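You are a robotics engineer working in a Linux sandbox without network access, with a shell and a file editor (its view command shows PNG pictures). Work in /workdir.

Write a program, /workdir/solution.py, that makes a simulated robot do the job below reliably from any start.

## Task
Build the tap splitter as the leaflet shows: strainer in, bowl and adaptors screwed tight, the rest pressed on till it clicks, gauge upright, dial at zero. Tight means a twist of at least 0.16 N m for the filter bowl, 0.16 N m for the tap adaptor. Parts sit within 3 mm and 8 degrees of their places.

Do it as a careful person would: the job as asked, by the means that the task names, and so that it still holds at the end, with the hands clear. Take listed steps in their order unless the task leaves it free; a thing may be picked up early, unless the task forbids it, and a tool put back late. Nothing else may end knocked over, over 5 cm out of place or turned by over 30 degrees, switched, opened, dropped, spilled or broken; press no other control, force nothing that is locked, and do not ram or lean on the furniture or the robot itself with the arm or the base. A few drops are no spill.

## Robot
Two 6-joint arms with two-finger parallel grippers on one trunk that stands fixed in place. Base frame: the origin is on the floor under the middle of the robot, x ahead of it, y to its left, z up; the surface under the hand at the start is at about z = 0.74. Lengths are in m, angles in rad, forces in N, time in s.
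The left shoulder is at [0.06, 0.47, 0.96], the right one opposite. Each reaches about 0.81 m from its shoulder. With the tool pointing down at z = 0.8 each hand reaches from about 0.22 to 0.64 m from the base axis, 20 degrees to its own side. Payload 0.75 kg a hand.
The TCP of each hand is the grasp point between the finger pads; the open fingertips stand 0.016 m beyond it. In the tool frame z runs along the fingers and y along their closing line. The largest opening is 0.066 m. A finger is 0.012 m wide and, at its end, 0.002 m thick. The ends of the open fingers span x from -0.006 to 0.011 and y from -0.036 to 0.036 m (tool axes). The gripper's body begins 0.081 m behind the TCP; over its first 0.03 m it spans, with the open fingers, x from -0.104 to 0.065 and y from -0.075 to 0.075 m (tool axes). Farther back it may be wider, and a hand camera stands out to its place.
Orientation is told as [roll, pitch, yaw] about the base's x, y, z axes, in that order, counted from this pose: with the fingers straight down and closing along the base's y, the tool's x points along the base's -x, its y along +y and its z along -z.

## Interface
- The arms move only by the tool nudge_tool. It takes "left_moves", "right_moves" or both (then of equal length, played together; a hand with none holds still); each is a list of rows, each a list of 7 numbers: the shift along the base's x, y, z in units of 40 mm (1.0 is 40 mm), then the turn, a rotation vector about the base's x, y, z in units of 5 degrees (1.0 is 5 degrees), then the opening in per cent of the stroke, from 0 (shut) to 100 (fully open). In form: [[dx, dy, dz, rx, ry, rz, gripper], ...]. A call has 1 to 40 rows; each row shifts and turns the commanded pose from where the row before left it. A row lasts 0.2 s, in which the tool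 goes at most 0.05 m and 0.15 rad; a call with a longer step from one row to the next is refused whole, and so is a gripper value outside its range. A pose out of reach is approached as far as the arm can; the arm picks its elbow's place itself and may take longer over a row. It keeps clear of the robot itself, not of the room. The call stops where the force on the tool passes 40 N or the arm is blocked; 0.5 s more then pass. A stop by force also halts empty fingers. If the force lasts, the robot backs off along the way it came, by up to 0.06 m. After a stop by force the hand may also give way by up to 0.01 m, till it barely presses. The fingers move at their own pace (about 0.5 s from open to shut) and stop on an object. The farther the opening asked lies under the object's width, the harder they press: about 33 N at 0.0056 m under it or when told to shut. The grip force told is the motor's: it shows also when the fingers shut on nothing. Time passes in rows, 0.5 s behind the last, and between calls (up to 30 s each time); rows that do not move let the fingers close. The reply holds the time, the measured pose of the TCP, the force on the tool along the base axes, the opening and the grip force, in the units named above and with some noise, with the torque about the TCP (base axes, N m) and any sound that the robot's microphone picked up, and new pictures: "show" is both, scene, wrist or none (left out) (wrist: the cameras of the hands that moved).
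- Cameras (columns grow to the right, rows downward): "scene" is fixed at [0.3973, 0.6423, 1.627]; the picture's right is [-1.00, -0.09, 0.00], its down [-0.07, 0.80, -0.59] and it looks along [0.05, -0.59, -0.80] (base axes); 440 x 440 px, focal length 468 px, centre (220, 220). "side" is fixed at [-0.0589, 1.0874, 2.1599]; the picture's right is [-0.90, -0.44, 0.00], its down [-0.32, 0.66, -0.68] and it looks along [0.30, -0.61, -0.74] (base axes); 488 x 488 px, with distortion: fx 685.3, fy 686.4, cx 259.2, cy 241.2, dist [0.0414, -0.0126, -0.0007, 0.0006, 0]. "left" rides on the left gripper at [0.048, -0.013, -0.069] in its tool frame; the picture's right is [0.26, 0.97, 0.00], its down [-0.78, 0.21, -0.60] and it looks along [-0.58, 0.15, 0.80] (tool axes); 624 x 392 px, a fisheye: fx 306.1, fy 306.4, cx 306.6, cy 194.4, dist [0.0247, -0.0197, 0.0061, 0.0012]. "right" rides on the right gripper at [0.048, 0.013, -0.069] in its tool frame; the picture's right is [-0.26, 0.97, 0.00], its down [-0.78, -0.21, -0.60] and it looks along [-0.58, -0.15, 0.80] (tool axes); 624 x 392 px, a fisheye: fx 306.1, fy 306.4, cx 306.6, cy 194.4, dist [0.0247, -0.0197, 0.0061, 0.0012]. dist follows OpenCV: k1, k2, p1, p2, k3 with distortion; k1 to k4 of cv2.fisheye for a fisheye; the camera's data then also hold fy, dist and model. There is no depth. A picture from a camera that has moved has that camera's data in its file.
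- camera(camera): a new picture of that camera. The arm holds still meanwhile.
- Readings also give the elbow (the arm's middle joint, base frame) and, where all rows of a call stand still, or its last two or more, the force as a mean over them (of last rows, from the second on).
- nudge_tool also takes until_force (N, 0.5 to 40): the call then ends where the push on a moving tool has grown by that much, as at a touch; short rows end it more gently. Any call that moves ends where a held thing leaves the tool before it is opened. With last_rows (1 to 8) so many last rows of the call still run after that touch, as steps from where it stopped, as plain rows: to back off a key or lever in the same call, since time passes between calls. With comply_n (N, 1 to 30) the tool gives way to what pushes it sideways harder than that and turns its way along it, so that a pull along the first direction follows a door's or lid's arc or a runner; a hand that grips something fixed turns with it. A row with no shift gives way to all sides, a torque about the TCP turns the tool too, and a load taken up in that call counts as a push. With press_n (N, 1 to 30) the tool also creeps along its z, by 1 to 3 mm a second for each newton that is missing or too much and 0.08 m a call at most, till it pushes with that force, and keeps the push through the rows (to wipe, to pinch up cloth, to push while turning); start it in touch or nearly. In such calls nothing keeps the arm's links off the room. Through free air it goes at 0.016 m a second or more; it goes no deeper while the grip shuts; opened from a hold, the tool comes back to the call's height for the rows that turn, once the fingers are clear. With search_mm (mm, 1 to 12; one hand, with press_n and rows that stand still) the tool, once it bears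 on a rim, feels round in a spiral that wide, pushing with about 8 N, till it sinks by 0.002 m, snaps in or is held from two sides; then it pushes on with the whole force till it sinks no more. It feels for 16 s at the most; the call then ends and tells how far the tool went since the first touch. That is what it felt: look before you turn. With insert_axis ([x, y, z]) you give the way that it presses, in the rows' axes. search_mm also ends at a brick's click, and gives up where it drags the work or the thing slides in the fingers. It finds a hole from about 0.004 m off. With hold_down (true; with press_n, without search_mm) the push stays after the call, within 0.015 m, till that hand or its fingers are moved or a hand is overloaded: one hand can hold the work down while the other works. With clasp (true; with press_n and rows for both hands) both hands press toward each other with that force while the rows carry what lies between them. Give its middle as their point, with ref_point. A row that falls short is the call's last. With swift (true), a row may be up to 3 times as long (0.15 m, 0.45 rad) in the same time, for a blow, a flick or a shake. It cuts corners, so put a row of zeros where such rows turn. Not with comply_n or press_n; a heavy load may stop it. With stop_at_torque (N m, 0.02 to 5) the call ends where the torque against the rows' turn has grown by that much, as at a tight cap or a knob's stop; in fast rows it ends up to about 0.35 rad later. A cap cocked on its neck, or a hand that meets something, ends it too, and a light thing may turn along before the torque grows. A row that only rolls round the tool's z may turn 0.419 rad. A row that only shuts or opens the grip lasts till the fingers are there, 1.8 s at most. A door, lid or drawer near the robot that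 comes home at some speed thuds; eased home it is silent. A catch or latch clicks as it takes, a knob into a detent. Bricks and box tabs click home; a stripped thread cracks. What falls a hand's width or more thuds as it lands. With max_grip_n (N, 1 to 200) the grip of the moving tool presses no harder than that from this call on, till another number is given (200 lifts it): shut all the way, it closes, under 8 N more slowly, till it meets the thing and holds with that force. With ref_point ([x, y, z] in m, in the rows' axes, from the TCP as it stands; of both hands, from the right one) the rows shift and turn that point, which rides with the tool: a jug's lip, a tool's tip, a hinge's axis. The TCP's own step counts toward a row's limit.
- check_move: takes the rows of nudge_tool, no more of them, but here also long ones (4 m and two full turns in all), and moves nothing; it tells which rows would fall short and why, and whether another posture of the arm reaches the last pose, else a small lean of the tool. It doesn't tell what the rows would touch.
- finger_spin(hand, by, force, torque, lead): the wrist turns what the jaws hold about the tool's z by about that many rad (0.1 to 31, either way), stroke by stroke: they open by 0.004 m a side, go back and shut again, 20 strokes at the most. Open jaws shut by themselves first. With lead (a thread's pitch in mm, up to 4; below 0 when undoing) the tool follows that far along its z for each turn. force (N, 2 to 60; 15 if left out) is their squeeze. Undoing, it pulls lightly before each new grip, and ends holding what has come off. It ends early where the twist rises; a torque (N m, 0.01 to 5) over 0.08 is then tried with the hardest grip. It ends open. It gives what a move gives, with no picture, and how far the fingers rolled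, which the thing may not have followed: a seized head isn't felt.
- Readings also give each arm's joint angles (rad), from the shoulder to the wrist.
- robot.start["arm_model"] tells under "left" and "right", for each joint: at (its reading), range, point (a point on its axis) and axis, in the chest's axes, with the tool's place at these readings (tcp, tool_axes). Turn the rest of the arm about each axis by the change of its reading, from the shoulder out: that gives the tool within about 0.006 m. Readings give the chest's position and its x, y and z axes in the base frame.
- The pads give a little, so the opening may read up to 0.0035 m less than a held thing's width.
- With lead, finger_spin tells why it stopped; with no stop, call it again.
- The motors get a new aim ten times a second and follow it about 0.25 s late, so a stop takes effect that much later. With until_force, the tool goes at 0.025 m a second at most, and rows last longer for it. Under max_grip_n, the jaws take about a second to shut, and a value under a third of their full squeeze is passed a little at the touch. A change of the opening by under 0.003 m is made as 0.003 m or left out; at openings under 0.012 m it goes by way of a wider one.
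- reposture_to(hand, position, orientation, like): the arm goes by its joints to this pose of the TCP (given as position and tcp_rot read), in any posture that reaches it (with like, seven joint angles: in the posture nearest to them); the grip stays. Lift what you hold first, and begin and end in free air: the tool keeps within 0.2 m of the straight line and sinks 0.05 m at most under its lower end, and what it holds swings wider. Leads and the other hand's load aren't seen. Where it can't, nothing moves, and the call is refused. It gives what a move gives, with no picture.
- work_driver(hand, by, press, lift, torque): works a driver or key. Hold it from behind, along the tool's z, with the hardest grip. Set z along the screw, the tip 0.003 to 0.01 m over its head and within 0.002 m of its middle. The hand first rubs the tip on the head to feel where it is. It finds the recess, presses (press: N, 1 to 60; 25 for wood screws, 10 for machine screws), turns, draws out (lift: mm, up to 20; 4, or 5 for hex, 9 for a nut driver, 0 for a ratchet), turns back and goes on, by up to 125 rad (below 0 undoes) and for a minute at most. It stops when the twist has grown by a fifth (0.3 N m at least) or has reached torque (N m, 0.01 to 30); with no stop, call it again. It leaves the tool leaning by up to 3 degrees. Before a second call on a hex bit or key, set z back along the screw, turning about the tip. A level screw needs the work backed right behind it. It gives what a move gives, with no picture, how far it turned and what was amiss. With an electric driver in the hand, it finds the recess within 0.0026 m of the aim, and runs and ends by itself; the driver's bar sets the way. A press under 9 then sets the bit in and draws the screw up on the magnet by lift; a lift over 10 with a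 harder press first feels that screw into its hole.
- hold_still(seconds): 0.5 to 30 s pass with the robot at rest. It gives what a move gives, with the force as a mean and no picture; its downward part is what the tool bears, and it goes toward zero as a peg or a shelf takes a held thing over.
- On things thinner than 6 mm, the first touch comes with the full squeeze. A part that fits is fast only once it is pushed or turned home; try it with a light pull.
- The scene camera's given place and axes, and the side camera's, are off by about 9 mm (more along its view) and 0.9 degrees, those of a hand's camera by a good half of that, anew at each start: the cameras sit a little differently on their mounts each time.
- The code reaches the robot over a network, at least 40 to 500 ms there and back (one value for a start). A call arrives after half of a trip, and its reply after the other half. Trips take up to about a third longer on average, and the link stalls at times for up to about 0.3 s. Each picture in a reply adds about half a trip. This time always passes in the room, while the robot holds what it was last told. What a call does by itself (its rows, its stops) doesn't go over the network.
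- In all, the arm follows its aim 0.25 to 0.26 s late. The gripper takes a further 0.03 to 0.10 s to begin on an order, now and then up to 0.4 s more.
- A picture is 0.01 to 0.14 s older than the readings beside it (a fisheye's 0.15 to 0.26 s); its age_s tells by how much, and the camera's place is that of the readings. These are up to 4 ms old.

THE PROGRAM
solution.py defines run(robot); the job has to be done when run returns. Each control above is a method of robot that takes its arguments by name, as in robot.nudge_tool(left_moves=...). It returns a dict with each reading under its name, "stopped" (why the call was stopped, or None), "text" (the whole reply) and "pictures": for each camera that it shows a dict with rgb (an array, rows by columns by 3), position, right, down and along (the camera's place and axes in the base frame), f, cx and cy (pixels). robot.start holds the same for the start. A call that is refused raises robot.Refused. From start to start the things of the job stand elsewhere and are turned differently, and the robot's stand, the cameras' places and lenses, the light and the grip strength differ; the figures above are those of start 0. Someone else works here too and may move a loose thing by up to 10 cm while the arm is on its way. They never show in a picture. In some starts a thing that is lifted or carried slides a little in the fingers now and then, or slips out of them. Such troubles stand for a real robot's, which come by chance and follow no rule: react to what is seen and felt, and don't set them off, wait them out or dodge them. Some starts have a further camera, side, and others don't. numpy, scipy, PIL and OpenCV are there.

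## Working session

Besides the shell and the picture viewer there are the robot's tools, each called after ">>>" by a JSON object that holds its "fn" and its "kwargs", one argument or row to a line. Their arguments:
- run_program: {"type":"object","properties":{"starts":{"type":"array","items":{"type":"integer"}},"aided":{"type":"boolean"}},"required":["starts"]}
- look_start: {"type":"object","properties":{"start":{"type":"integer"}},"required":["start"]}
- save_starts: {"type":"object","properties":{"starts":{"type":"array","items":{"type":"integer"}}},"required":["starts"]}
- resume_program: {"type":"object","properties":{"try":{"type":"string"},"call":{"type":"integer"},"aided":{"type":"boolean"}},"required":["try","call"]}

Start 0 reads:
time_s: 0.0
left_position: [0.3541, 0.2244, 1.0674]
left_tcp_rot: [0.007, 0.007, 0.0]
left_contact_force: [0.5, -0.7, -0.1]
left_ft_torque: [-0.01, 0.01, 0.04]
left_opening: 0.066
left_grip_force: 0.1
left_joint angles: [0.696, 0.087, 0.0, 1.438, 0.0, 1.627, 0.696]
left_elbow: [0.1261, 0.4148, 1.2539]
right_position: [0.3249, -0.1423, 1.0473]
right_tcp_rot: [-0.009, 0.007, 0.002]
right_contact_force: [0.3, 0.0, 0.0]
right_ft_torque: [0.08, -0.05, -0.01]
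right_opening: 0.066
right_grip_force: 0.1
right_joint angles: [0.89, 0.22, 0.0, 1.326, 0.002, 1.607, 0.888]
right_elbow: [0.1381, -0.3739, 1.2399]
chest position: [-0.0001, 0.0002, 0.96]
chest axes: [[1.0, 0.0, 0.0], [0.0, 1.0, 0.0], [0.0, 0.0, 1.0]]
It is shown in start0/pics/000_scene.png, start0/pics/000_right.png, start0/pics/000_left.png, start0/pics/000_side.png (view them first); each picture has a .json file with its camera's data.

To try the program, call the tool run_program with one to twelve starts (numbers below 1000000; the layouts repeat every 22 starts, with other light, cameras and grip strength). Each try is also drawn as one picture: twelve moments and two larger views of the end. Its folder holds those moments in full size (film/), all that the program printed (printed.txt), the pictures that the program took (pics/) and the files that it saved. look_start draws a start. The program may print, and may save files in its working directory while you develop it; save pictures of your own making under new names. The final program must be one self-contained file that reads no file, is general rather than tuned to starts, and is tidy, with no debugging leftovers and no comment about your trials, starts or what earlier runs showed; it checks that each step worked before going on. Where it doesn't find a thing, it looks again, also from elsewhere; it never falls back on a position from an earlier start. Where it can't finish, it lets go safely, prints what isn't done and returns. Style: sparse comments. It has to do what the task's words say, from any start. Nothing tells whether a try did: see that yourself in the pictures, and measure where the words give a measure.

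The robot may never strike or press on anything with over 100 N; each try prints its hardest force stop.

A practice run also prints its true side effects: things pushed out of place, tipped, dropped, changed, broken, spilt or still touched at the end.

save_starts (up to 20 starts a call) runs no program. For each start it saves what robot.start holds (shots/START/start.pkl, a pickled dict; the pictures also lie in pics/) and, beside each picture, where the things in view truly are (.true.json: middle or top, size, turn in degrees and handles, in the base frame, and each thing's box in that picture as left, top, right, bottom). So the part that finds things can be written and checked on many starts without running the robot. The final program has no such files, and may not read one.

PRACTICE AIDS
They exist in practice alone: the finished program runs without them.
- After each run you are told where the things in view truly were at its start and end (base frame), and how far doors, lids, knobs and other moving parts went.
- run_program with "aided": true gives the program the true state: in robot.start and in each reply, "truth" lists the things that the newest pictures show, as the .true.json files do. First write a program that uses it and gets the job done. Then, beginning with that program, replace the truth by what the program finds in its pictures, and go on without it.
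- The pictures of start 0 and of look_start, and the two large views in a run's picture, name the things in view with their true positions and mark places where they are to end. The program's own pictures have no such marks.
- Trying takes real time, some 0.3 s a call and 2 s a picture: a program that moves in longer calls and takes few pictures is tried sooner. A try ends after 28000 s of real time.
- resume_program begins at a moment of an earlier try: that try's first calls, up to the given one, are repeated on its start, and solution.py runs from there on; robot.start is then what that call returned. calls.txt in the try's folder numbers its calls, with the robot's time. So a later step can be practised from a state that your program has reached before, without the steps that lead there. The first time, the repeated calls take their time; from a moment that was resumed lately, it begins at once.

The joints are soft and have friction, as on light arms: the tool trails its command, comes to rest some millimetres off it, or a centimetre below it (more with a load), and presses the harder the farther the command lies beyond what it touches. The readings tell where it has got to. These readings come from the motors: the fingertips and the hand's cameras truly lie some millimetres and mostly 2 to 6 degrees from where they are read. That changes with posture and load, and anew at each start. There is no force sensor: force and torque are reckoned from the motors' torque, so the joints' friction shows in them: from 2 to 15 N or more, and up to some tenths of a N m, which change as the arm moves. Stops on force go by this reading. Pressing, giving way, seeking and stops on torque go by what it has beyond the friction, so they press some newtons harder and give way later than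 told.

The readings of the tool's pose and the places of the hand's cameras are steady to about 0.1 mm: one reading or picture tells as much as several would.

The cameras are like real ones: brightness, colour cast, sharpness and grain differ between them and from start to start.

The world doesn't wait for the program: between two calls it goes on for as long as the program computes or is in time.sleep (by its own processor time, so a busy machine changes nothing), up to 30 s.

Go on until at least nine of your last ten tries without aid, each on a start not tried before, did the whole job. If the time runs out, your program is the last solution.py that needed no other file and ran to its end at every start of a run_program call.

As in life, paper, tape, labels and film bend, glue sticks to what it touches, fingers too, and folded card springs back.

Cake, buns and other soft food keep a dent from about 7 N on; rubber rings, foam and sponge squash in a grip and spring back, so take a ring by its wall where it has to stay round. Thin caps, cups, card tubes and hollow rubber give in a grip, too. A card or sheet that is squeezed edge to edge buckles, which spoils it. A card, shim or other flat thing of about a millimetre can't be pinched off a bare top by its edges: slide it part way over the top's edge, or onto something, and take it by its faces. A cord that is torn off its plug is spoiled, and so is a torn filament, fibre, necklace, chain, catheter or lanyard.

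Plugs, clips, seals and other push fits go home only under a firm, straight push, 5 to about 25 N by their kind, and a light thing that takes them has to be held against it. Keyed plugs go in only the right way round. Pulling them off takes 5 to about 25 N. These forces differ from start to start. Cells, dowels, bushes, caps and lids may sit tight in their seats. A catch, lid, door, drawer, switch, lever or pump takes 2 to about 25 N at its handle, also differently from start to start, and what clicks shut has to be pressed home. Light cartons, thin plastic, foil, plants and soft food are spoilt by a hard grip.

```bash
cd /workdir; ls -laR . | head -50; nproc; free -g; python3 -c "import cv2, numpy, scipy; print(cv2.__version__, numpy.__version__, scipy.__version__)"; for f in start0/pics/*.json; do echo $f; cat $f; echo; done
```

```text
.:
total 16
drwxr-xr-x  4 agent agent 4096 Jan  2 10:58 .
drwxr-xr-x 22 root  root  4096 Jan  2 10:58 ..
drwxr-xr-x  2 agent agent 4096 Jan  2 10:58 pics
drwxr-xr-x  3 agent agent 4096 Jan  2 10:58 start0

./pics:
total 8
drwxr-xr-x 2 agent agent 4096 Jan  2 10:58 .
drwxr-xr-x 4 agent agent 4096 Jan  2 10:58 ..

./start0:
total 12
drwxr-xr-x 3 agent agent 4096 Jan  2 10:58 .
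drwxr-xr-x 4 agent agent 4096 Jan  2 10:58 ..
drwxr-xr-x 2 agent agent 4096 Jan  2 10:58 pics

./start0/pics:
total 1244
drwxr-xr-x 2 agent agent   4096 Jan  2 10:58 .
drwxr-xr-x 3 agent agent   4096 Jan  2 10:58 ..
-rw-r--r-- 1 agent agent    274 Jan  1  1970 000_left.json
-rw-r--r-- 1 agent agent 323318 Jan  1  1970 000_left.png
-rw-r--r-- 1 agent agent    273 Jan  1  1970 000_right.json
-rw-r--r-- 1 agent agent 309531 Jan  1  1970 000_right.png
-rw-r--r-- 1 agent agent    197 Jan  1  1970 000_scene.json
-rw-r--r-- 1 agent agent 293041 Jan  1  1970 000_scene.png
-rw-r--r-- 1 agent agent    278 Jan  1  1970 000_side.json
-rw-r--r-- 1 agent agent 316902 Jan  1  1970 000_side.png
2
               total        used        free      shared  buff/cache   available
Mem:               3           0           3           0           0           3
Swap:              0           0           0
4.12.0 2.3.5 1.16.1
start0/pics/000_left.json
{"position": [0.3067, 0.2109, 1.1374], "right": [-0.2564, 0.9665, 0.0096], "down": [0.7801, 0.2011, 0.5926], "along": [0.5708, 0.1595, -0.8055], "f": 306.1, "cx": 306.6, "cy": 194.4, "fy": 306.4, "dist": [0.0247, -0.0197, 0.0061, 0.0012], "model": "fisheye", "age_s": 0.179}
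start0/pics/000_right.json
{"position": [0.2771, -0.1287, 1.1172], "right": [0.255, 0.9669, -0.0096], "down": [0.7804, -0.2, 0.5925], "along": [0.5709, -0.1585, -0.8056], "f": 306.1, "cx": 306.6, "cy": 194.4, "fy": 306.4, "dist": [0.0247, -0.0197, 0.0061, 0.0012], "model": "fisheye", "age_s": 0.225}
start0/pics/000_scene.json
{"position": [0.3973, 0.6423, 1.627], "right": [-0.9958, -0.091, 0.0], "down": [-0.0732, 0.8005, -0.5949], "along": [0.0542, -0.5924, -0.8038], "f": 468.1, "cx": 220.0, "cy": 220.0, "age_s": 0.028}
start0/pics/000_side.json
{"position": [-0.0589, 1.0874, 2.1599], "right": [-0.898, -0.4401, 0.0], "down": [-0.3246, 0.6624, -0.6752], "along": [0.2971, -0.6063, -0.7377], "f": 685.3, "cx": 259.2, "cy": 241.2, "fy": 686.4, "dist": [0.0414, -0.0126, -0.0007, 0.0006, 0], "model": "radial", "age_s": 0.025}
```

View /workdir/start0/pics/000_scene.png

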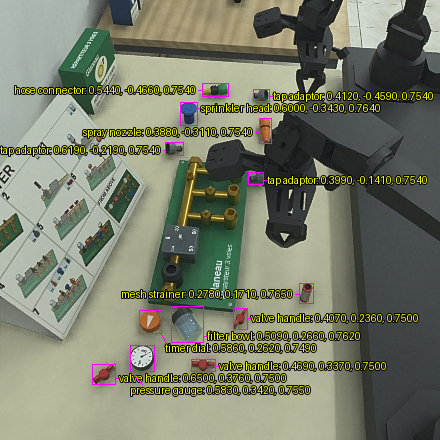

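View /workdir/start0/pics/000_right.png

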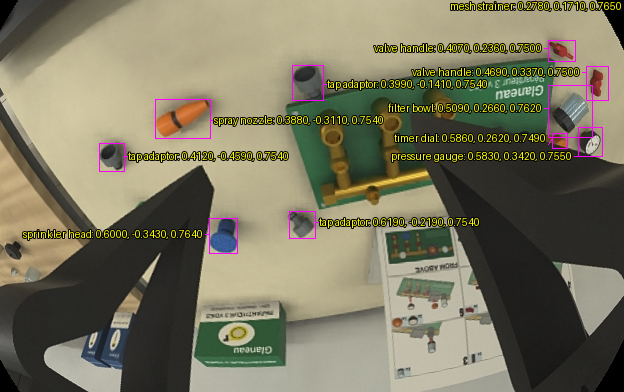

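View /workdir/start0/pics/000_left.png

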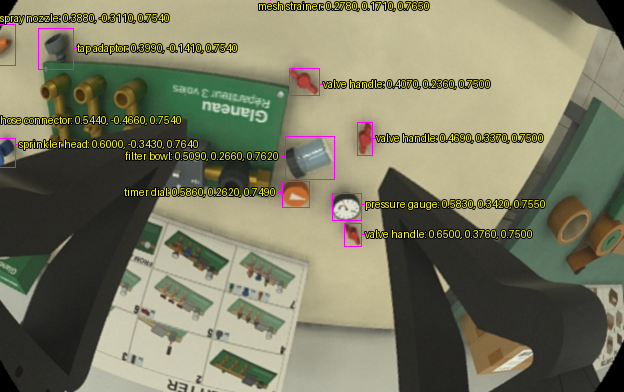

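View /workdir/start0/pics/000_side.png

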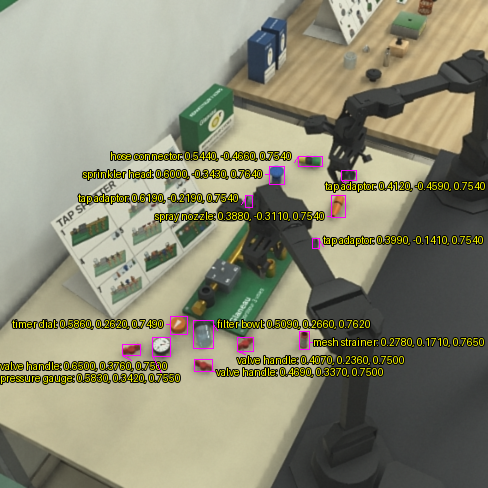

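>>> {"fn": "save_starts", "kwargs": {
  "starts": [0,1,2,3,4,5,6,7,8,9,10,11,12,13,14,15,16,17,18,19]
}}

```text
shots/0: start.pkl, pics/000_scene.true.json, pics/000_right.true.json, pics/000_left.true.json, pics/000_side.true.json
shots/1: start.pkl, pics/000_scene.true.json, pics/000_right.true.json, pics/000_left.true.json, pics/000_side.true.json
shots/2: start.pkl, pics/000_scene.true.json, pics/000_right.true.json, pics/000_left.true.json, pics/000_side.true.json
shots/3: start.pkl, pics/000_scene.true.json, pics/000_right.true.json, pics/000_left.true.json, pics/000_side.true.json
shots/4: start.pkl, pics/000_scene.true.json, pics/000_right.true.json, pics/000_left.true.json, pics/000_side.true.json
shots/5: start.pkl, pics/000_scene.true.json, pics/000_right.true.json, pics/000_left.true.json, pics/000_side.true.json
shots/6: start.pkl, pics/000_scene.true.json, pics/000_right.true.json, pics/000_left.true.json, pics/000_side.true.json
shots/7: start.pkl, pics/000_scene.true.json, pics/000_right.true.json, pics/000_left.true.json, pics/000_side.true.json
shots/8: start.pkl, pics/000_scene.true.json, pics/000_right.true.json, pics/000_left.true.json, pics/000_side.true.json
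shots/9: start.pkl, pics/000_scene.true.json, pics/000_right.true.json, pics/000_left.true.json, pics/000_side.true.json
shots/10: start.pkl, pics/000_scene.true.json, pics/000_right.true.json, pics/000_left.true.json, pics/000_side.true.json
shots/11: start.pkl, pics/000_scene.true.json, pics/000_right.true.json, pics/000_left.true.json, pics/000_side.true.json
shots/12: start.pkl, pics/000_scene.true.json, pics/000_right.true.json, pics/000_left.true.json, pics/000_side.true.json
shots/13: start.pkl, pics/000_scene.true.json, pics/000_right.true.json, pics/000_left.true.json, pics/000_side.true.json
shots/14: start.pkl, pics/000_scene.true.json, pics/000_right.true.json, pics/000_left.true.json, pics/000_side.true.json
shots/15: start.pkl, pics/000_scene.true.json, pics/000_right.true.json, pics/000_left.true.json, pics/000_side.true.json
shots/16: start.pkl, pics/000_scene.true.json, pics/000_right.true.json, pics/000_left.true.json, pics/000_side.true.json
shots/17: start.pkl, pics/000_scene.true.json, pics/000_right.true.json, pics/000_left.true.json, pics/000_side.true.json
shots/18: start.pkl, pics/000_scene.true.json, pics/000_right.true.json, pics/000_left.true.json, pics/000_side.true.json
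shots/19: start.pkl, pics/000_scene.true.json, pics/000_right.true.json, pics/000_left.true.json, pics/000_side.true.json
```

>>> {"fn": "look_start", "kwargs": {
  "start": 1
}}

```text
time_s: 0.0
left_position: [0.3804, 0.2365, 1.0523]
left_tcp_rot: [0.005, 0.01, -0.001]
left_contact_force: [0.3, 0.4, 0.2]
left_ft_torque: [-0.05, 0.0, 0.03]
left_opening: 0.0661
left_grip_force: 0.2
left_joint angles: [0.628, 0.133, 0.0, 1.429, 0.002, 1.592, 0.627]
left_elbow: [0.1401, 0.4119, 1.25]
right_position: [0.349, -0.058, 1.0052]
right_tcp_rot: [-0.012, 0.009, 0.0]
right_contact_force: [0.7, -0.6, 0.5]
right_ft_torque: [-0.01, 0.0, 0.01]
right_opening: 0.0661
right_grip_force: 0.0
right_joint angles: [0.958, 0.548, 0.0, 0.958, 0.002, 1.651, 0.958]
right_elbow: [0.1791, -0.3011, 1.1848]
chest position: [0.0, -0.0001, 0.9601]
chest axes: [[1.0, 0.0, 0.0], [0.0, 1.0, 0.0], [0.0, 0.0, 1.0]]
pictures: runs/002_start1/pics/000_scene.png, runs/002_start1/pics/000_right.png, runs/002_start1/pics/000_left.png, runs/002_start1/pics/000_side.png
```

```bash
cd /workdir; ls -R shots/0 runs; cat shots/0/pics/000_scene.true.json; echo; python3 -c "
import pickle
d=pickle.load(open('shots/0/start.pkl','rb'))
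for k,v in d.items():
    if k=='pictures':
        for c,p in v.items(): print(c,{a:(b if a!='rgb' else b.shape) for a,b in p.items()})
    else: print(k,':',v)
"
```

```text
runs:
002_start1

runs/002_start1:
pics

runs/002_start1/pics:
000_left.json
000_left.png
000_right.json
000_right.png
000_scene.json
000_scene.png
000_side.json
000_side.png

shots/0:
pics
start.pkl

shots/0/pics:
000_left.json
000_left.png
000_left.true.json
000_right.json
000_right.png
000_right.true.json
000_scene.json
000_scene.png
000_scene.true.json
000_side.json
000_side.png
000_side.true.json
{"time_s": 0.0, "things": [{"name": "mesh strainer", "centre": [0.278, 0.171, 0.765], "size": [0.02, 0.02, 0.05], "yaw": -138.0, "tilt": 0, "foot_top_z": [0.74, 0.79], "box": [299, 283, 313, 303]}, {"name": "filter bowl", "centre": [0.509, 0.266, 0.762], "size": [0.043, 0.043, 0.056], "yaw": 129.0, "tilt": 90, "foot_top_z": [0.74, 0.783], "box": [171, 306, 203, 342]}, {"name": "tap adaptor", "centre": [0.399, -0.141, 0.754], "size": [0.033, 0.033, 0.04], "yaw": 8.0, "tilt": 112, "foot_top_z": [0.731, 0.777], "box": [248, 172, 263, 184]}, {"name": "tap adaptor", "centre": [0.619, -0.219, 0.754], "size": [0.033, 0.033, 0.04], "yaw": -152.0, "tilt": 112, "foot_top_z": [0.731, 0.777], "box": [165, 142, 183, 155]}, {"name": "tap adaptor", "centre": [0.412, -0.459, 0.754], "size": [0.033, 0.033, 0.04], "yaw": -61.0, "tilt": 112, "foot_top_z": [0.727, 0.781], "box": [253, 89, 269, 101]}, {"name": "valve handle", "centre": [0.65, 0.376, 0.75], "size": [0.044, 0.018, 0.021], "yaw": -132.0, "tilt": 0, "foot_top_z": [0.74, 0.761], "box": [92, 364, 115, 384]}, {"name": "valve handle", "centre": [0.407, 0.236, 0.75], "size": [0.044, 0.018, 0.021], "yaw": -118.0, "tilt": 0, "foot_top_z": [0.74, 0.761], "box": [233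, 308, 247, 329]}, {"name": "valve handle", "centre": [0.469, 0.337, 0.75], "size": [0.044, 0.018, 0.021], "yaw": -176.0, "tilt": 0, "foot_top_z": [0.74, 0.761], "box": [191, 359, 215, 371]}, {"name": "timer dial", "centre": [0.586, 0.262, 0.749], "size": [0.042, 0.042, 0.018], "yaw": -3.0, "tilt": 0, "foot_top_z": [0.74, 0.757], "box": [139, 310, 161, 333]}, {"name": "pressure gauge", "centre": [0.583, 0.342, 0.755], "size": [0.044, 0.044, 0.03], "yaw": -9.0, "tilt": 0, "foot_top_z": [0.74, 0.77], "box": [130, 345, 154, 371]}, {"name": "hose connector", "centre": [0.544, -0.466, 0.754], "size": [0.03, 0.03, 0.072], "yaw": 16.0, "tilt": 93, "foot_top_z": [0.738, 0.771], "box": [202, 83, 228, 96]}, {"name": "sprinkler head", "centre": [0.6, -0.343, 0.764], "size": [0.046, 0.046, 0.049], "yaw": -8.0, "tilt": 0, "foot_top_z": [0.74, 0.789], "box": [180, 102, 197, 125]}, {"name": "spray nozzle", "centre": [0.388, -0.311, 0.754], "size": [0.03, 0.03, 0.074], "yaw": 97.0, "tilt": 95, "foot_top_z": [0.736, 0.772], "box": [259, 118, 271, 143]}]}
stopped : None
text : time_s: 0.0
left_position: [0.3541, 0.2244, 1.0674]
left_tcp_rot: [0.007, 0.007, 0.0]
left_contact_force: [0.5, -0.7, -0.1]
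left_ft_torque: [-0.01, 0.01, 0.04]
left_opening: 0.066
left_grip_force: 0.1
left_joint angles: [0.696, 0.087, 0.0, 1.438, 0.0, 1.627, 0.696]
left_elbow: [0.1261, 0.4148, 1.2539]
right_position: [0.3249, -0.1423, 1.0473]
right_tcp_rot: [-0.009, 0.007, 0.002]
right_contact_force: [0.3, 0.0, 0.0]
right_ft_torque: [0.08, -0.05, -0.01]
right_opening: 0.066
right_grip_force: 0.1
right_joint angles: [0.89, 0.22, 0.0, 1.326, 0.002, 1.607, 0.888]
right_elbow: [0.1381, -0.3739, 1.2399]
chest position: [-0.0001, 0.0002, 0.96]
chest axes: [[1.0, 0.0, 0.0], [0.0, 1.0, 0.0], [0.0, 0.0, 1.0]]
time_s : 0.0
left_position : [0.3541, 0.2244, 1.0674]
left_tcp_rot : [0.007, 0.007, 0.0]
left_contact_force : [0.5, -0.7, -0.1]
left_ft_torque : [-0.01, 0.01, 0.04]
left_opening : 0.066
left_grip_force : 0.1
left_joint angles : [0.696, 0.087, 0.0, 1.438, 0.0, 1.627, 0.696]
left_elbow : [0.1261, 0.4148, 1.2539]
right_position : [0.3249, -0.1423, 1.0473]
right_tcp_rot : [-0.009, 0.007, 0.002]
right_contact_force : [0.3, 0.0, 0.0]
right_ft_torque : [0.08, -0.05, -0.01]
right_opening : 0.066
right_grip_force : 0.1
right_joint angles : [0.89, 0.22, 0.0, 1.326, 0.002, 1.607, 0.888]
right_elbow : [0.1381, -0.3739, 1.2399]
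chest position : [-0.0001, 0.0002, 0.96]
chest axes : [[1.0, 0.0, 0.0], [0.0, 1.0, 0.0], [0.0, 0.0, 1.0]]
scene {'position': array([0.3973, 0.6423, 1.627 ]), 'right': array([-0.9958, -0.091 ,  0.    ]), 'down': array([-0.0732,  0.8005, -0.5949]), 'along': array([ 0.0542, -0.5924, -0.8038]), 'f': 468.1, 'cx': 220.0, 'cy': 220.0, 'age_s': 0.028, 'rgb': (440, 440, 3)}
right {'position': array([ 0.2771, -0.1287,  1.1172]), 'right': array([ 0.255 ,  0.9669, -0.0096]), 'down': array([ 0.7804, -0.2   ,  0.5925]), 'along': array([ 0.5709, -0.1585, -0.8056]), 'f': 306.1, 'cx': 306.6, 'cy': 194.4, 'fy': 306.4, 'dist': array([ 0.0247, -0.0197,  0.0061,  0.0012]), 'model': 'fisheye', 'age_s': 0.225, 'rgb': (392, 624, 3)}
left {'position': array([0.3067, 0.2109, 1.1374]), 'right': array([-0.2564,  0.9665,  0.0096]), 'down': array([0.7801, 0.2011, 0.5926]), 'along': array([ 0.5708,  0.1595, -0.8055]), 'f': 306.1, 'cx': 306.6, 'cy': 194.4, 'fy': 306.4, 'dist': array([ 0.0247, -0.0197,  0.0061,  0.0012]), 'model': 'fisheye', 'age_s': 0.179, 'rgb': (392, 624, 3)}
side {'position': array([-0.0589,  1.0874,  2.1599]), 'right': array([-0.898 , -0.4401,  0.    ]), 'down': array([-0.3246,  0.6624, -0.6752]), 'along': array([ 0.2971, -0.6063, -0.7377]), 'f': 685.3, 'cx': 259.2, 'cy': 241.2, 'fy': 686.4, 'dist': array([ 0.0414, -0.0126, -0.0007,  0.0006,  0.    ]), 'model': 'radial', 'age_s': 0.025, 'rgb': (488, 488, 3)}
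arm_model : {'left': {'at': [0.69708, 0.08762, 0.0, 1.4385, -0.0007, 1.62612, 0.69656], 'range': [[-3.05433, 3.05433], [-1.81514, 1.22173], [0.0, 0.0], [0.03491, 3.10669], [-3.05433, 3.05433], [-1.8326, 2.19911], [-3.05433, 3.05433]], 'point': [[0.06, 0.47, -0.048], [0.06, 0.47, 0.0], [0.06, 0.47, 0.0], [0.1256, 0.4151, 0.2936], [0.2788, 0.2868, 0.3025], [0.3554, 0.2227, 0.307], [0.3546, 0.2235, 0.2023]], 'axis': [[0.0, 0.0, -1.0], [0.6419, 0.7668, 0.0], [0.0, 0.0, 0.0], [0.6419, 0.7668, 0.0], [-0.766, 0.6413, -0.0446], [0.6419, 0.7668, 0.0007], [0.0079, -0.0075, 0.9999]], 'slides': [False, False, False, False, False, False, False], 'tcp': [0.3539, 0.2242, 0.1073], 'tool_axes': [[-1.0, -0.0004, 0.0071], [-0.0004, 1.0, 0.0075], [-0.0071, 0.0075, -0.9999]]}, 'right': {'at': [0.89064, 0.22061, 0.0, 1.32593, 0.00122, 1.60692, 0.8889], 'range': [[-3.05433, 3.05433], [-1.81514, 1.22173], [0.0, 0.0], [0.03491, 3.10669], [-3.05433, 3.05433], [-1.8326, 2.19911], [-3.05433, 3.05433]], 'point': [[0.06, -0.47, -0.0481], [0.06, -0.47, 0.0], [0.06, -0.47, 0.0], [0.1378, -0.3738, 0.2797], [0.2636, -0.2183, 0.2846], [0.3264, -0.1406, 0.287], [0.3256, -0.1415, 0.1822]], 'axis': [[0.0, 0.0, 1.0], [-0.7775, 0.6289, 0.0], [0.0, 0.0, 0.0], [-0.7775, 0.6289, 0.0], [0.6287, 0.7773, 0.0243], [-0.7775, 0.6288, 0.0011], [-0.0083, -0.0084, -0.9999]], 'slides': [False, False, False, False, False, False, False], 'tcp': [0.3248, -0.1423, 0.0873], 'tool_axes': [[-1.0, -0.0011, 0.0075], [-0.0011, 1.0, -0.0084], [-0.0075, -0.0084, -0.9999]]}}
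```

View /workdir/runs/002_start1/pics/000_scene.png

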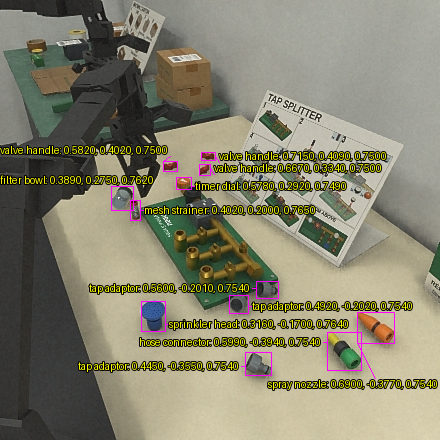

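```bash
cd /workdir; mkdir -p dev view; cat > dev/mont.py <<'E'
import pickle, numpy as np, cv2, sys
def load(s): return pickle.load(open(f'/workdir/shots/{s}/start.pkl','rb'))
if __name__=='__main__':
  for s in range(20):
    d=load(s)
    print(s,{c:(p['rgb'].shape[:2],np.round(p['position'],2).tolist(),p['f']) for c,p in d['pictures'].items()}, d['chest position'], d['arm_model']['left']['point'][1])
  for cam in ['scene']:
    for k,rng in enumerate([range(0,12),range(12,20)]):
      ims=[cv2.resize(load(s)['pictures'][cam]['rgb'],(440,440)) for s in rng]
      rows=[np.hstack(ims[i:i+4]) for i in range(0,len(ims),4)]
      cv2.imwrite(f'/workdir/view/m_{cam}{k}.png',np.vstack(rows)[:,:,::-1])
E
python3 dev/mont.py
```

```text
0 {'scene': ((440, 440), [0.4, 0.64, 1.63], 468.1), 'right': ((392, 624), [0.28, -0.13, 1.12], 306.1), 'left': ((392, 624), [0.31, 0.21, 1.14], 306.1), 'side': ((488, 488), [-0.06, 1.09, 2.16], 685.3)} [-0.0001, 0.0002, 0.96] [0.06, 0.47, 0.0]
1 {'scene': ((440, 440), [0.16, -0.77, 1.43], 453.1), 'right': ((392, 624), [0.3, -0.04, 1.08], 306.1), 'left': ((392, 624), [0.33, 0.22, 1.12], 306.1), 'side': ((488, 488), [-0.06, -1.37, 1.81], 685.3)} [0.0, -0.0001, 0.9601] [0.06, 0.47, 0.0]
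2 {'scene': ((440, 440), [0.08, -0.48, 1.67], 392.8), 'right': ((392, 624), [0.3, -0.06, 1.05], 306.1), 'left': ((392, 624), [0.26, 0.16, 1.16], 306.1), 'side': ((488, 488), [0.4, 0.94, 1.93], 685.3)} [-0.0, -0.0002, 0.96] [0.06, 0.47, 0.0]
3 {'scene': ((440, 440), [0.08, -0.56, 1.71], 434.5), 'right': ((392, 624), [0.29, -0.09, 1.05], 306.1), 'left': ((392, 624), [0.34, 0.29, 1.12], 306.1), 'side': ((488, 488), [0.83, 0.6, 1.71], 428.4)} [-0.0001, -0.0001, 0.9599] [0.06, 0.47, 0.0]
4 {'scene': ((440, 440), [-0.01, 1.04, 1.91], 604.4), 'right': ((392, 624), [0.29, -0.09, 1.11], 306.1), 'left': ((392, 624), [0.34, 0.28, 1.08], 306.1), 'side': ((488, 488), [0.6, -1.1, 1.66], 685.3)} [-0.0001, -0.0, 0.9601] [0.06, 0.47, 0.0]
5 {'scene': ((440, 440), [0.18, 1.37, 1.98], 604.4), 'right': ((392, 624), [0.3, -0.07, 1.05], 306.1), 'left': ((392, 624), [0.27, 0.15, 1.14], 306.1), 'side': ((488, 488), [0.56, -0.72, 1.52], 477.7)} [-0.0, -0.0001, 0.9601] [0.06, 0.47, 0.0]
6 {'scene': ((440, 440), [0.71, 0.8, 1.54], 446.0), 'right': ((392, 624), [0.22, -0.09, 1.15], 306.1), 'left': ((392, 624), [0.3, 0.22, 1.13], 306.1), 'side': ((488, 488), [-0.37, -1.67, 2.27], 685.3)} [0.0002, 0.0001, 0.96] [0.06, 0.47, 0.0]
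7 {'scene': ((440, 440), [-0.09, -0.99, 2.26], 604.4), 'right': ((392, 624), [0.29, -0.09, 1.1], 306.1), 'left': ((392, 624), [0.3, 0.21, 1.09], 306.1), 'side': ((488, 488), [0.12, -0.55, 1.69], 442.8)} [-0.0, -0.0001, 0.96] [0.06, 0.47, 0.0]
8 {'scene': ((440, 440), [0.03, -0.75, 1.87], 573.8), 'right': ((392, 624), [0.3, -0.05, 1.05], 306.1), 'left': ((392, 624), [0.31, 0.21, 1.08], 306.1), 'side': ((488, 488), [0.73, -0.82, 1.87], 650.6)} [-0.0001, -0.0001, 0.9601] [0.06, 0.47, 0.0]
9 {'scene': ((440, 440), [0.15, -0.71, 1.43], 437.1), 'right': ((392, 624), [0.22, -0.09, 1.16], 306.1), 'left': ((392, 624), [0.27, 0.15, 1.15], 306.1), 'side': ((488, 488), [-0.16, -1.27, 1.84], 685.3)} [-0.0, -0.0001, 0.9601] [0.06, 0.47, 0.0]
10 {'scene': ((440, 440), [-0.06, -0.79, 1.9], 543.3), 'right': ((392, 624), [0.24, -0.05, 1.12], 306.1), 'left': ((392, 624), [0.3, 0.22, 1.14], 306.1), 'side': ((488, 488), [0.87, 0.72, 1.56], 462.8)} [-0.0001, 0.0, 0.9601] [0.06, 0.47, 0.0]
11 {'scene': ((440, 440), [0.25, -0.67, 1.64], 431.6), 'right': ((392, 624), [0.22, -0.1, 1.14], 306.1), 'left': ((392, 624), [0.29, 0.08, 1.09], 306.1), 'side': ((488, 488), [0.12, 0.77, 1.93], 685.3)} [0.0001, -0.0, 0.9599] [0.06, 0.47, 0.0]
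12 {'scene': ((440, 440), [0.31, 0.95, 1.89], 604.4), 'right': ((392, 624), [0.3, -0.03, 1.05], 306.1), 'left': ((392, 624), [0.29, 0.24, 1.15], 306.1), 'side': ((488, 488), [0.59, -0.65, 1.64], 412.6)} [0.0, -0.0001, 0.9599] [0.06, 0.47, 0.0]
13 {'scene': ((440, 440), [0.29, 0.75, 1.44], 509.2), 'right': ((392, 624), [0.34, -0.29, 1.07], 306.1), 'left': ((392, 624), [0.3, 0.03, 1.05], 306.1), 'side': ((488, 488), [0.83, -0.89, 1.99], 598.2)} [0.0001, -0.0002, 0.96] [0.06, 0.47, 0.0]
14 {'scene': ((440, 440), [0.54, -1.43, 1.97], 604.4), 'right': ((392, 624), [0.3, -0.07, 1.1], 306.1), 'left': ((392, 624), [0.32, 0.19, 1.11], 306.1), 'side': ((488, 488), [-0.32, -0.83, 1.74], 582.0)} [-0.0001, 0.0001, 0.9602] [0.06, 0.47, 0.0]
15 {'scene': ((440, 440), [0.73, 0.66, 1.6], 398.3), 'right': ((392, 624), [0.28, -0.12, 1.08], 306.1), 'left': ((392, 624), [0.23, 0.09, 1.16], 306.1), 'side': ((488, 488), [0.05, -1.23, 2.11], 685.3)} [-0.0001, -0.0, 0.9599] [0.06, 0.47, 0.0]
16 {'scene': ((440, 440), [0.72, 0.63, 1.63], 419.7), 'right': ((392, 624), [0.25, -0.18, 1.16], 306.1), 'left': ((392, 624), [0.29, 0.1, 1.11], 306.1), 'side': ((488, 488), [0.11, -0.8, 1.63], 437.8)} [-0.0002, 0.0001, 0.9597] [0.06, 0.47, 0.0]
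17 {'scene': ((440, 440), [0.06, -0.87, 1.44], 374.1), 'right': ((392, 624), [0.35, -0.23, 1.09], 306.1), 'left': ((392, 624), [0.34, 0.15, 1.05], 306.1), 'side': ((488, 488), [-0.02, -1.04, 2.33], 685.3)} [0.0001, 0.0001, 0.96] [0.06, 0.47, 0.0]
18 {'scene': ((440, 440), [0.0, 0.84, 1.84], 604.4), 'right': ((392, 624), [0.28, -0.11, 1.1], 306.1), 'left': ((392, 624), [0.31, 0.21, 1.11], 306.1), 'side': ((488, 488), [0.22, -0.76, 1.57], 487.3)} [-0.0001, 0.0, 0.9599] [0.06, 0.47, 0.0]
19 {'scene': ((440, 440), [0.86, 0.65, 1.61], 399.5), 'right': ((392, 624), [0.33, -0.17, 1.08], 306.1), 'left': ((392, 624), [0.29, 0.1, 1.08], 306.1), 'side': ((488, 488), [-0.16, -1.32, 1.92], 685.3)} [0.0, -0.0, 0.9602] [0.06, 0.47, 0.0]
```

View /workdir/view/m_scene0.png

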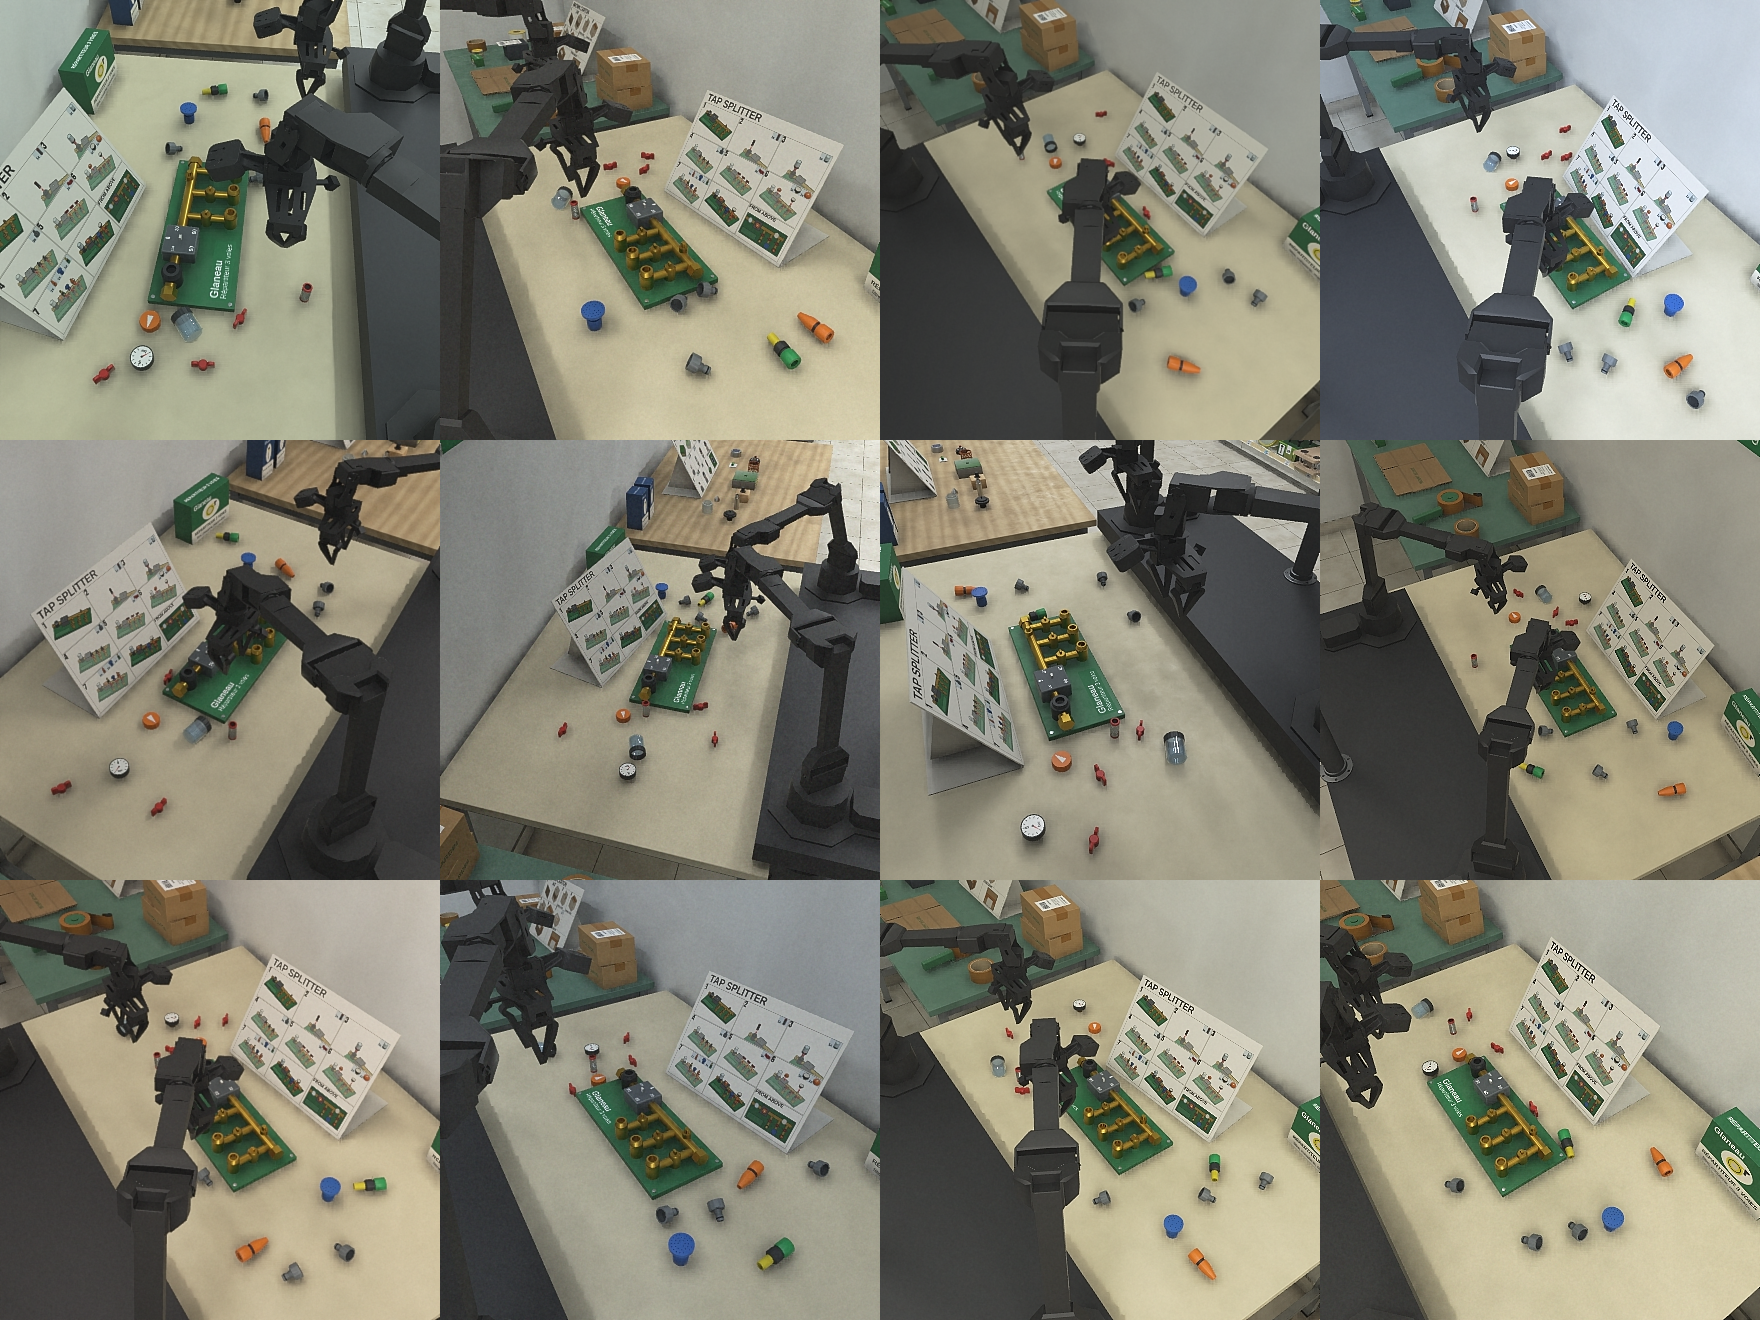

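```bash
cd /workdir; cat > dev/tr.py <<'E'
import json,glob,collections,numpy as np
def truth(s):
    T={}
    for f in glob.glob(f'/workdir/shots/{s}/pics/*.true.json'):
        for t in json.load(open(f))['things']:
            T[(t['name'],tuple(t['centre']))]=t
    return sorted(T.values(),key=lambda t:t['name'])
if __name__=='__main__':
  by=collections.defaultdict(list)
  for s in range(20):
    for t in truth(s): by[t['name']].append((s,t))
  for n,l in by.items():
    print(n,len(l),l[0][1]['size'],set(k for _,t in l for k in t))
    c=np.array([t['centre'] for _,t in l]); print('  min',c.min(0),'max',c.max(0),'tilts',collections.Counter(t['tilt'] for _,t in l), set(tuple(t['size']) for _,t in l))
  for n in ['filter bowl','hose connector','spray nozzle','tap adaptor','mesh strainer']:
    print(n,[(s,t['centre'][0],t['centre'][1],t['yaw']) for s,t in by[n]])
E
python3 dev/tr.py
```

```text
filter bowl 20 [0.043, 0.043, 0.056] {'name', 'size', 'yaw', 'tilt', 'box', 'foot_top_z', 'centre'}
  min [0.336 0.171 0.762] max [0.629 0.514 0.762] tilts Counter({90: 20}) {(0.043, 0.043, 0.056)}
hose connector 20 [0.03, 0.03, 0.072] {'name', 'size', 'yaw', 'tilt', 'box', 'foot_top_z', 'centre'}
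  min [ 0.281 -0.535  0.754] max [ 0.788 -0.155  0.754] tilts Counter({93: 20}) {(0.03, 0.03, 0.072)}
mesh strainer 20 [0.02, 0.02, 0.05] {'name', 'size', 'yaw', 'tilt', 'box', 'foot_top_z', 'centre'}
  min [0.278 0.107 0.765] max [0.574 0.454 0.765] tilts Counter({0: 20}) {(0.02, 0.02, 0.05)}
pressure gauge 20 [0.044, 0.044, 0.03] {'name', 'size', 'yaw', 'tilt', 'box', 'foot_top_z', 'centre'}
  min [0.449 0.082 0.755] max [0.752 0.517 0.755] tilts Counter({0: 19, 3: 1}) {(0.044, 0.044, 0.03)}
spray nozzle 20 [0.03, 0.03, 0.074] {'name', 'size', 'yaw', 'tilt', 'box', 'foot_top_z', 'centre'}
  min [ 0.316 -0.585  0.753] max [ 0.775 -0.26   0.754] tilts Counter({95: 20}) {(0.03, 0.03, 0.074)}
sprinkler head 20 [0.046, 0.046, 0.049] {'name', 'size', 'yaw', 'tilt', 'box', 'foot_top_z', 'centre'}
  min [ 0.316 -0.503  0.764] max [ 0.727 -0.149  0.764] tilts Counter({0: 20}) {(0.046, 0.046, 0.049)}
tap adaptor 60 [0.033, 0.033, 0.04] {'name', 'size', 'yaw', 'tilt', 'box', 'foot_top_z', 'centre'}
  min [ 0.259 -0.504  0.754] max [ 0.766 -0.068  0.76 ] tilts Counter({112: 57, 0: 2, 111: 1}) {(0.033, 0.033, 0.04)}
timer dial 20 [0.042, 0.042, 0.018] {'name', 'size', 'yaw', 'tilt', 'box', 'foot_top_z', 'centre'}
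  min [0.484 0.113 0.749] max [0.69  0.4   0.749] tilts Counter({0: 20}) {(0.042, 0.042, 0.018)}
valve handle 60 [0.044, 0.018, 0.021] {'name', 'size', 'yaw', 'tilt', 'box', 'foot_top_z', 'centre'}
  min [ 0.329 -0.115  0.75 ] max [0.786 0.605 0.75 ] tilts Counter({0: 60}) {(0.044, 0.018, 0.021)}
leaflet 4 [0.42, 0.193, 0.265] {'name', 'size', 'yaw', 'tilt', 'box', 'foot_top_z', 'centre'}
  min [ 0.725 -0.119  0.873] max [0.783 0.196 0.873] tilts Counter({0: 4}) {(0.42, 0.193, 0.265)}
filter bowl [(0, 0.509, 0.266, 129.0), (1, 0.389, 0.275, -129.0), (2, 0.538, 0.445, 71.0), (3, 0.48, 0.441, -141.0), (4, 0.459, 0.33, 79.0), (5, 0.521, 0.347, -68.0), (6, 0.362, 0.347, 69.0), (7, 0.629, 0.432, -87.0), (8, 0.452, 0.514, 22.0), (9, 0.423, 0.407, 137.0), (10, 0.336, 0.397, -111.0), (11, 0.534, 0.394, -164.0), (12, 0.511, 0.369, 156.0), (13, 0.411, 0.237, 128.0), (14, 0.403, 0.45, 3.0), (15, 0.386, 0.179, 44.0), (16, 0.496, 0.301, 119.0), (17, 0.41, 0.214, 7.0), (18, 0.375, 0.331, -20.0), (19, 0.355, 0.171, 10.0)]
hose connector [(0, 0.544, -0.466, 16.0), (1, 0.599, -0.394, 87.0), (2, 0.515, -0.155, -124.0), (3, 0.531, -0.208, 35.0), (4, 0.788, -0.368, 17.0), (5, 0.493, -0.385, 67.0), (6, 0.522, -0.202, 3.0), (7, 0.281, -0.189, 128.0), (8, 0.694, -0.281, 154.0), (9, 0.539, -0.456, -176.0), (10, 0.634, -0.257, -132.0), (11, 0.62, -0.253, -110.0), (12, 0.394, -0.178, -107.0), (13, 0.333, -0.321, 96.0), (14, 0.309, -0.288, 124.0), (15, 0.546, -0.289, 75.0), (16, 0.705, -0.535, -129.0), (17, 0.619, -0.466, -90.0), (18, 0.513, -0.295, 98.0), (19, 0.76, -0.438, 27.0)]
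spray nozzle [(0, 0.388, -0.311, 97.0), (1, 0.69, -0.377, 95.0), (2, 0.404, -0.376, -116.0), (3, 0.55, -0.372, -64.0), (4, 0.554, -0.318, 155.0), (5, 0.374, -0.26, -128.0), (6, 0.676, -0.4, 171.0), (7, 0.601, -0.419, 165.0), (8, 0.379, -0.274, -63.0), (9, 0.623, -0.288, -163.0), (10, 0.433, -0.444, -88.0), (11, 0.775, -0.412, 7.0), (12, 0.422, -0.285, -99.0), (13, 0.544, -0.585, -2.0), (14, 0.535, -0.43, 108.0), (15, 0.679, -0.423, 136.0), (16, 0.597, -0.384, 27.0), (17, 0.316, -0.454, 106.0), (18, 0.35, -0.375, -167.0), (19, 0.616, -0.298, 68.0)]
tap adaptor [(0, 0.399, -0.141, 8.0), (0, 0.619, -0.219, -152.0), (0, 0.412, -0.459, -61.0), (1, 0.492, -0.202, 35.0), (1, 0.56, -0.201, 42.0), (1, 0.445, -0.355, -45.0), (2, 0.415, -0.194, -12.0), (2, 0.666, -0.268, -3.0), (2, 0.675, -0.362, -167.0), (3, 0.346, -0.222, -112.0), (3, 0.408, -0.291, -150.0), (3, 0.533, -0.446, 8.0), (4, 0.395, -0.203, 119.0), (4, 0.546, -0.244, -64.0), (4, 0.418, -0.305, -86.0), (5, 0.481, -0.275, 171.0), (5, 0.563, -0.358, 14.0), (5, 0.322, -0.358, 35.0), (6, 0.259, -0.104, -147.0), (6, 0.273, -0.303, 129.0), (6, 0.515, -0.361, 146.0), (7, 0.378, -0.092, -13.0), (7, 0.618, -0.193, -98.0), (7, 0.454, -0.286, -51.0), (8, 0.381, -0.068, -80.0), (8, 0.538, -0.378, 98.0), (8, 0.414, -0.364, -153.0), (9, 0.427, -0.282, -8.0), (9, 0.511, -0.326, -107.0), (9, 0.766, -0.344, 118.0), (10, 0.337, -0.17, 171.0), (10, 0.562, -0.313, -56.0), (10, 0.71, -0.359, -149.0), (11, 0.341, -0.195, 125.0), (11, 0.416, -0.402, 171.0), (11, 0.51, -0.435, 96.0), (12, 0.479, -0.232, -103.0), (12, 0.584, -0.236, 112.0), (12, 0.477, -0.463, 121.0), (13, 0.529, -0.399, 152.0), (13, 0.498, -0.504, -9.0), (13, 0.477, -0.376, 4.0), (14, 0.467, -0.268, -158.0), (14, 0.577, -0.248, 67.0), (14, 0.756, -0.289, -37.0), (15, 0.407, -0.267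, -97.0), (15, 0.452, -0.364, 95.0), (15, 0.587, -0.463, -42.0), (16, 0.526, -0.346, -8.0), (16, 0.49, -0.416, 85.0), (16, 0.278, -0.45, 179.0), (17, 0.377, -0.407, -162.0), (17, 0.559, -0.419, -39.0), (17, 0.488, -0.5, 80.0), (18, 0.31, -0.201, -52.0), (18, 0.401, -0.236, -71.0), (18, 0.644, -0.438, 35.0), (19, 0.416, -0.364, 33.0), (19, 0.545, -0.408, -127.0), (19, 0.386, -0.465, -43.0)]
mesh strainer [(0, 0.278, 0.171, -138.0), (1, 0.402, 0.2, -178.0), (2, 0.433, 0.454, 138.0), (3, 0.351, 0.297, 65.0), (4, 0.386, 0.291, -43.0), (5, 0.537, 0.207, -50.0), (6, 0.461, 0.255, -93.0), (7, 0.286, 0.249, -91.0), (8, 0.46, 0.332, -76.0), (9, 0.512, 0.257, 77.0), (10, 0.371, 0.326, 91.0), (11, 0.574, 0.266, -30.0), (12, 0.448, 0.365, 66.0), (13, 0.329, 0.107, 165.0), (14, 0.322, 0.341, 119.0), (15, 0.505, 0.235, -168.0), (16, 0.343, 0.178, 153.0), (17, 0.449, 0.137, 94.0), (18, 0.464, 0.263, -169.0), (19, 0.48, 0.174, -84.0)]
```

>>> {"fn": "save_starts", "kwargs": {
  "starts": [20,21,22,23,24,25,26,27,28,29,30,31,32,33,34,35,36,37,38,39]
}}

```text
shots/20: start.pkl, pics/000_scene.true.json, pics/000_right.true.json, pics/000_left.true.json, pics/000_side.true.json
shots/21: start.pkl, pics/000_scene.true.json, pics/000_right.true.json, pics/000_left.true.json, pics/000_side.true.json
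shots/22: start.pkl, pics/000_scene.true.json, pics/000_right.true.json, pics/000_left.true.json, pics/000_side.true.json
shots/23: start.pkl, pics/000_scene.true.json, pics/000_right.true.json, pics/000_left.true.json, pics/000_side.true.json
shots/24: start.pkl, pics/000_scene.true.json, pics/000_right.true.json, pics/000_left.true.json, pics/000_side.true.json
shots/25: start.pkl, pics/000_scene.true.json, pics/000_right.true.json, pics/000_left.true.json, pics/000_side.true.json
shots/26: start.pkl, pics/000_scene.true.json, pics/000_right.true.json, pics/000_left.true.json, pics/000_side.true.json
shots/27: start.pkl, pics/000_scene.true.json, pics/000_right.true.json, pics/000_left.true.json, pics/000_side.true.json
shots/28: start.pkl, pics/000_scene.true.json, pics/000_right.true.json, pics/000_left.true.json, pics/000_side.true.json
shots/29: start.pkl, pics/000_scene.true.json, pics/000_right.true.json, pics/000_left.true.json, pics/000_side.true.json
shots/30: start.pkl, pics/000_scene.true.json, pics/000_right.true.json, pics/000_left.true.json, pics/000_side.true.json
shots/31: start.pkl, pics/000_scene.true.json, pics/000_right.true.json, pics/000_left.true.json, pics/000_side.true.json
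shots/32: start.pkl, pics/000_scene.true.json, pics/000_right.true.json, pics/000_left.true.json, pics/000_side.true.json
shots/33: start.pkl, pics/000_scene.true.json, pics/000_right.true.json, pics/000_left.true.json, pics/000_side.true.json
shots/34: start.pkl, pics/000_scene.true.json, pics/000_right.true.json, pics/000_left.true.json, pics/000_side.true.json
shots/35: start.pkl, pics/000_scene.true.json, pics/000_right.true.json, pics/000_left.true.json, pics/000_side.true.json
shots/36: start.pkl, pics/000_scene.true.json, pics/000_right.true.json, pics/000_left.true.json, pics/000_side.true.json
shots/37: start.pkl, pics/000_scene.true.json, pics/000_right.true.json, pics/000_left.true.json, pics/000_side.true.json
shots/38: start.pkl, pics/000_scene.true.json, pics/000_right.true.json, pics/000_left.true.json, pics/000_side.true.json
shots/39: start.pkl, pics/000_scene.true.json, pics/000_right.true.json, pics/000_left.true.json, pics/000_side.true.json
```

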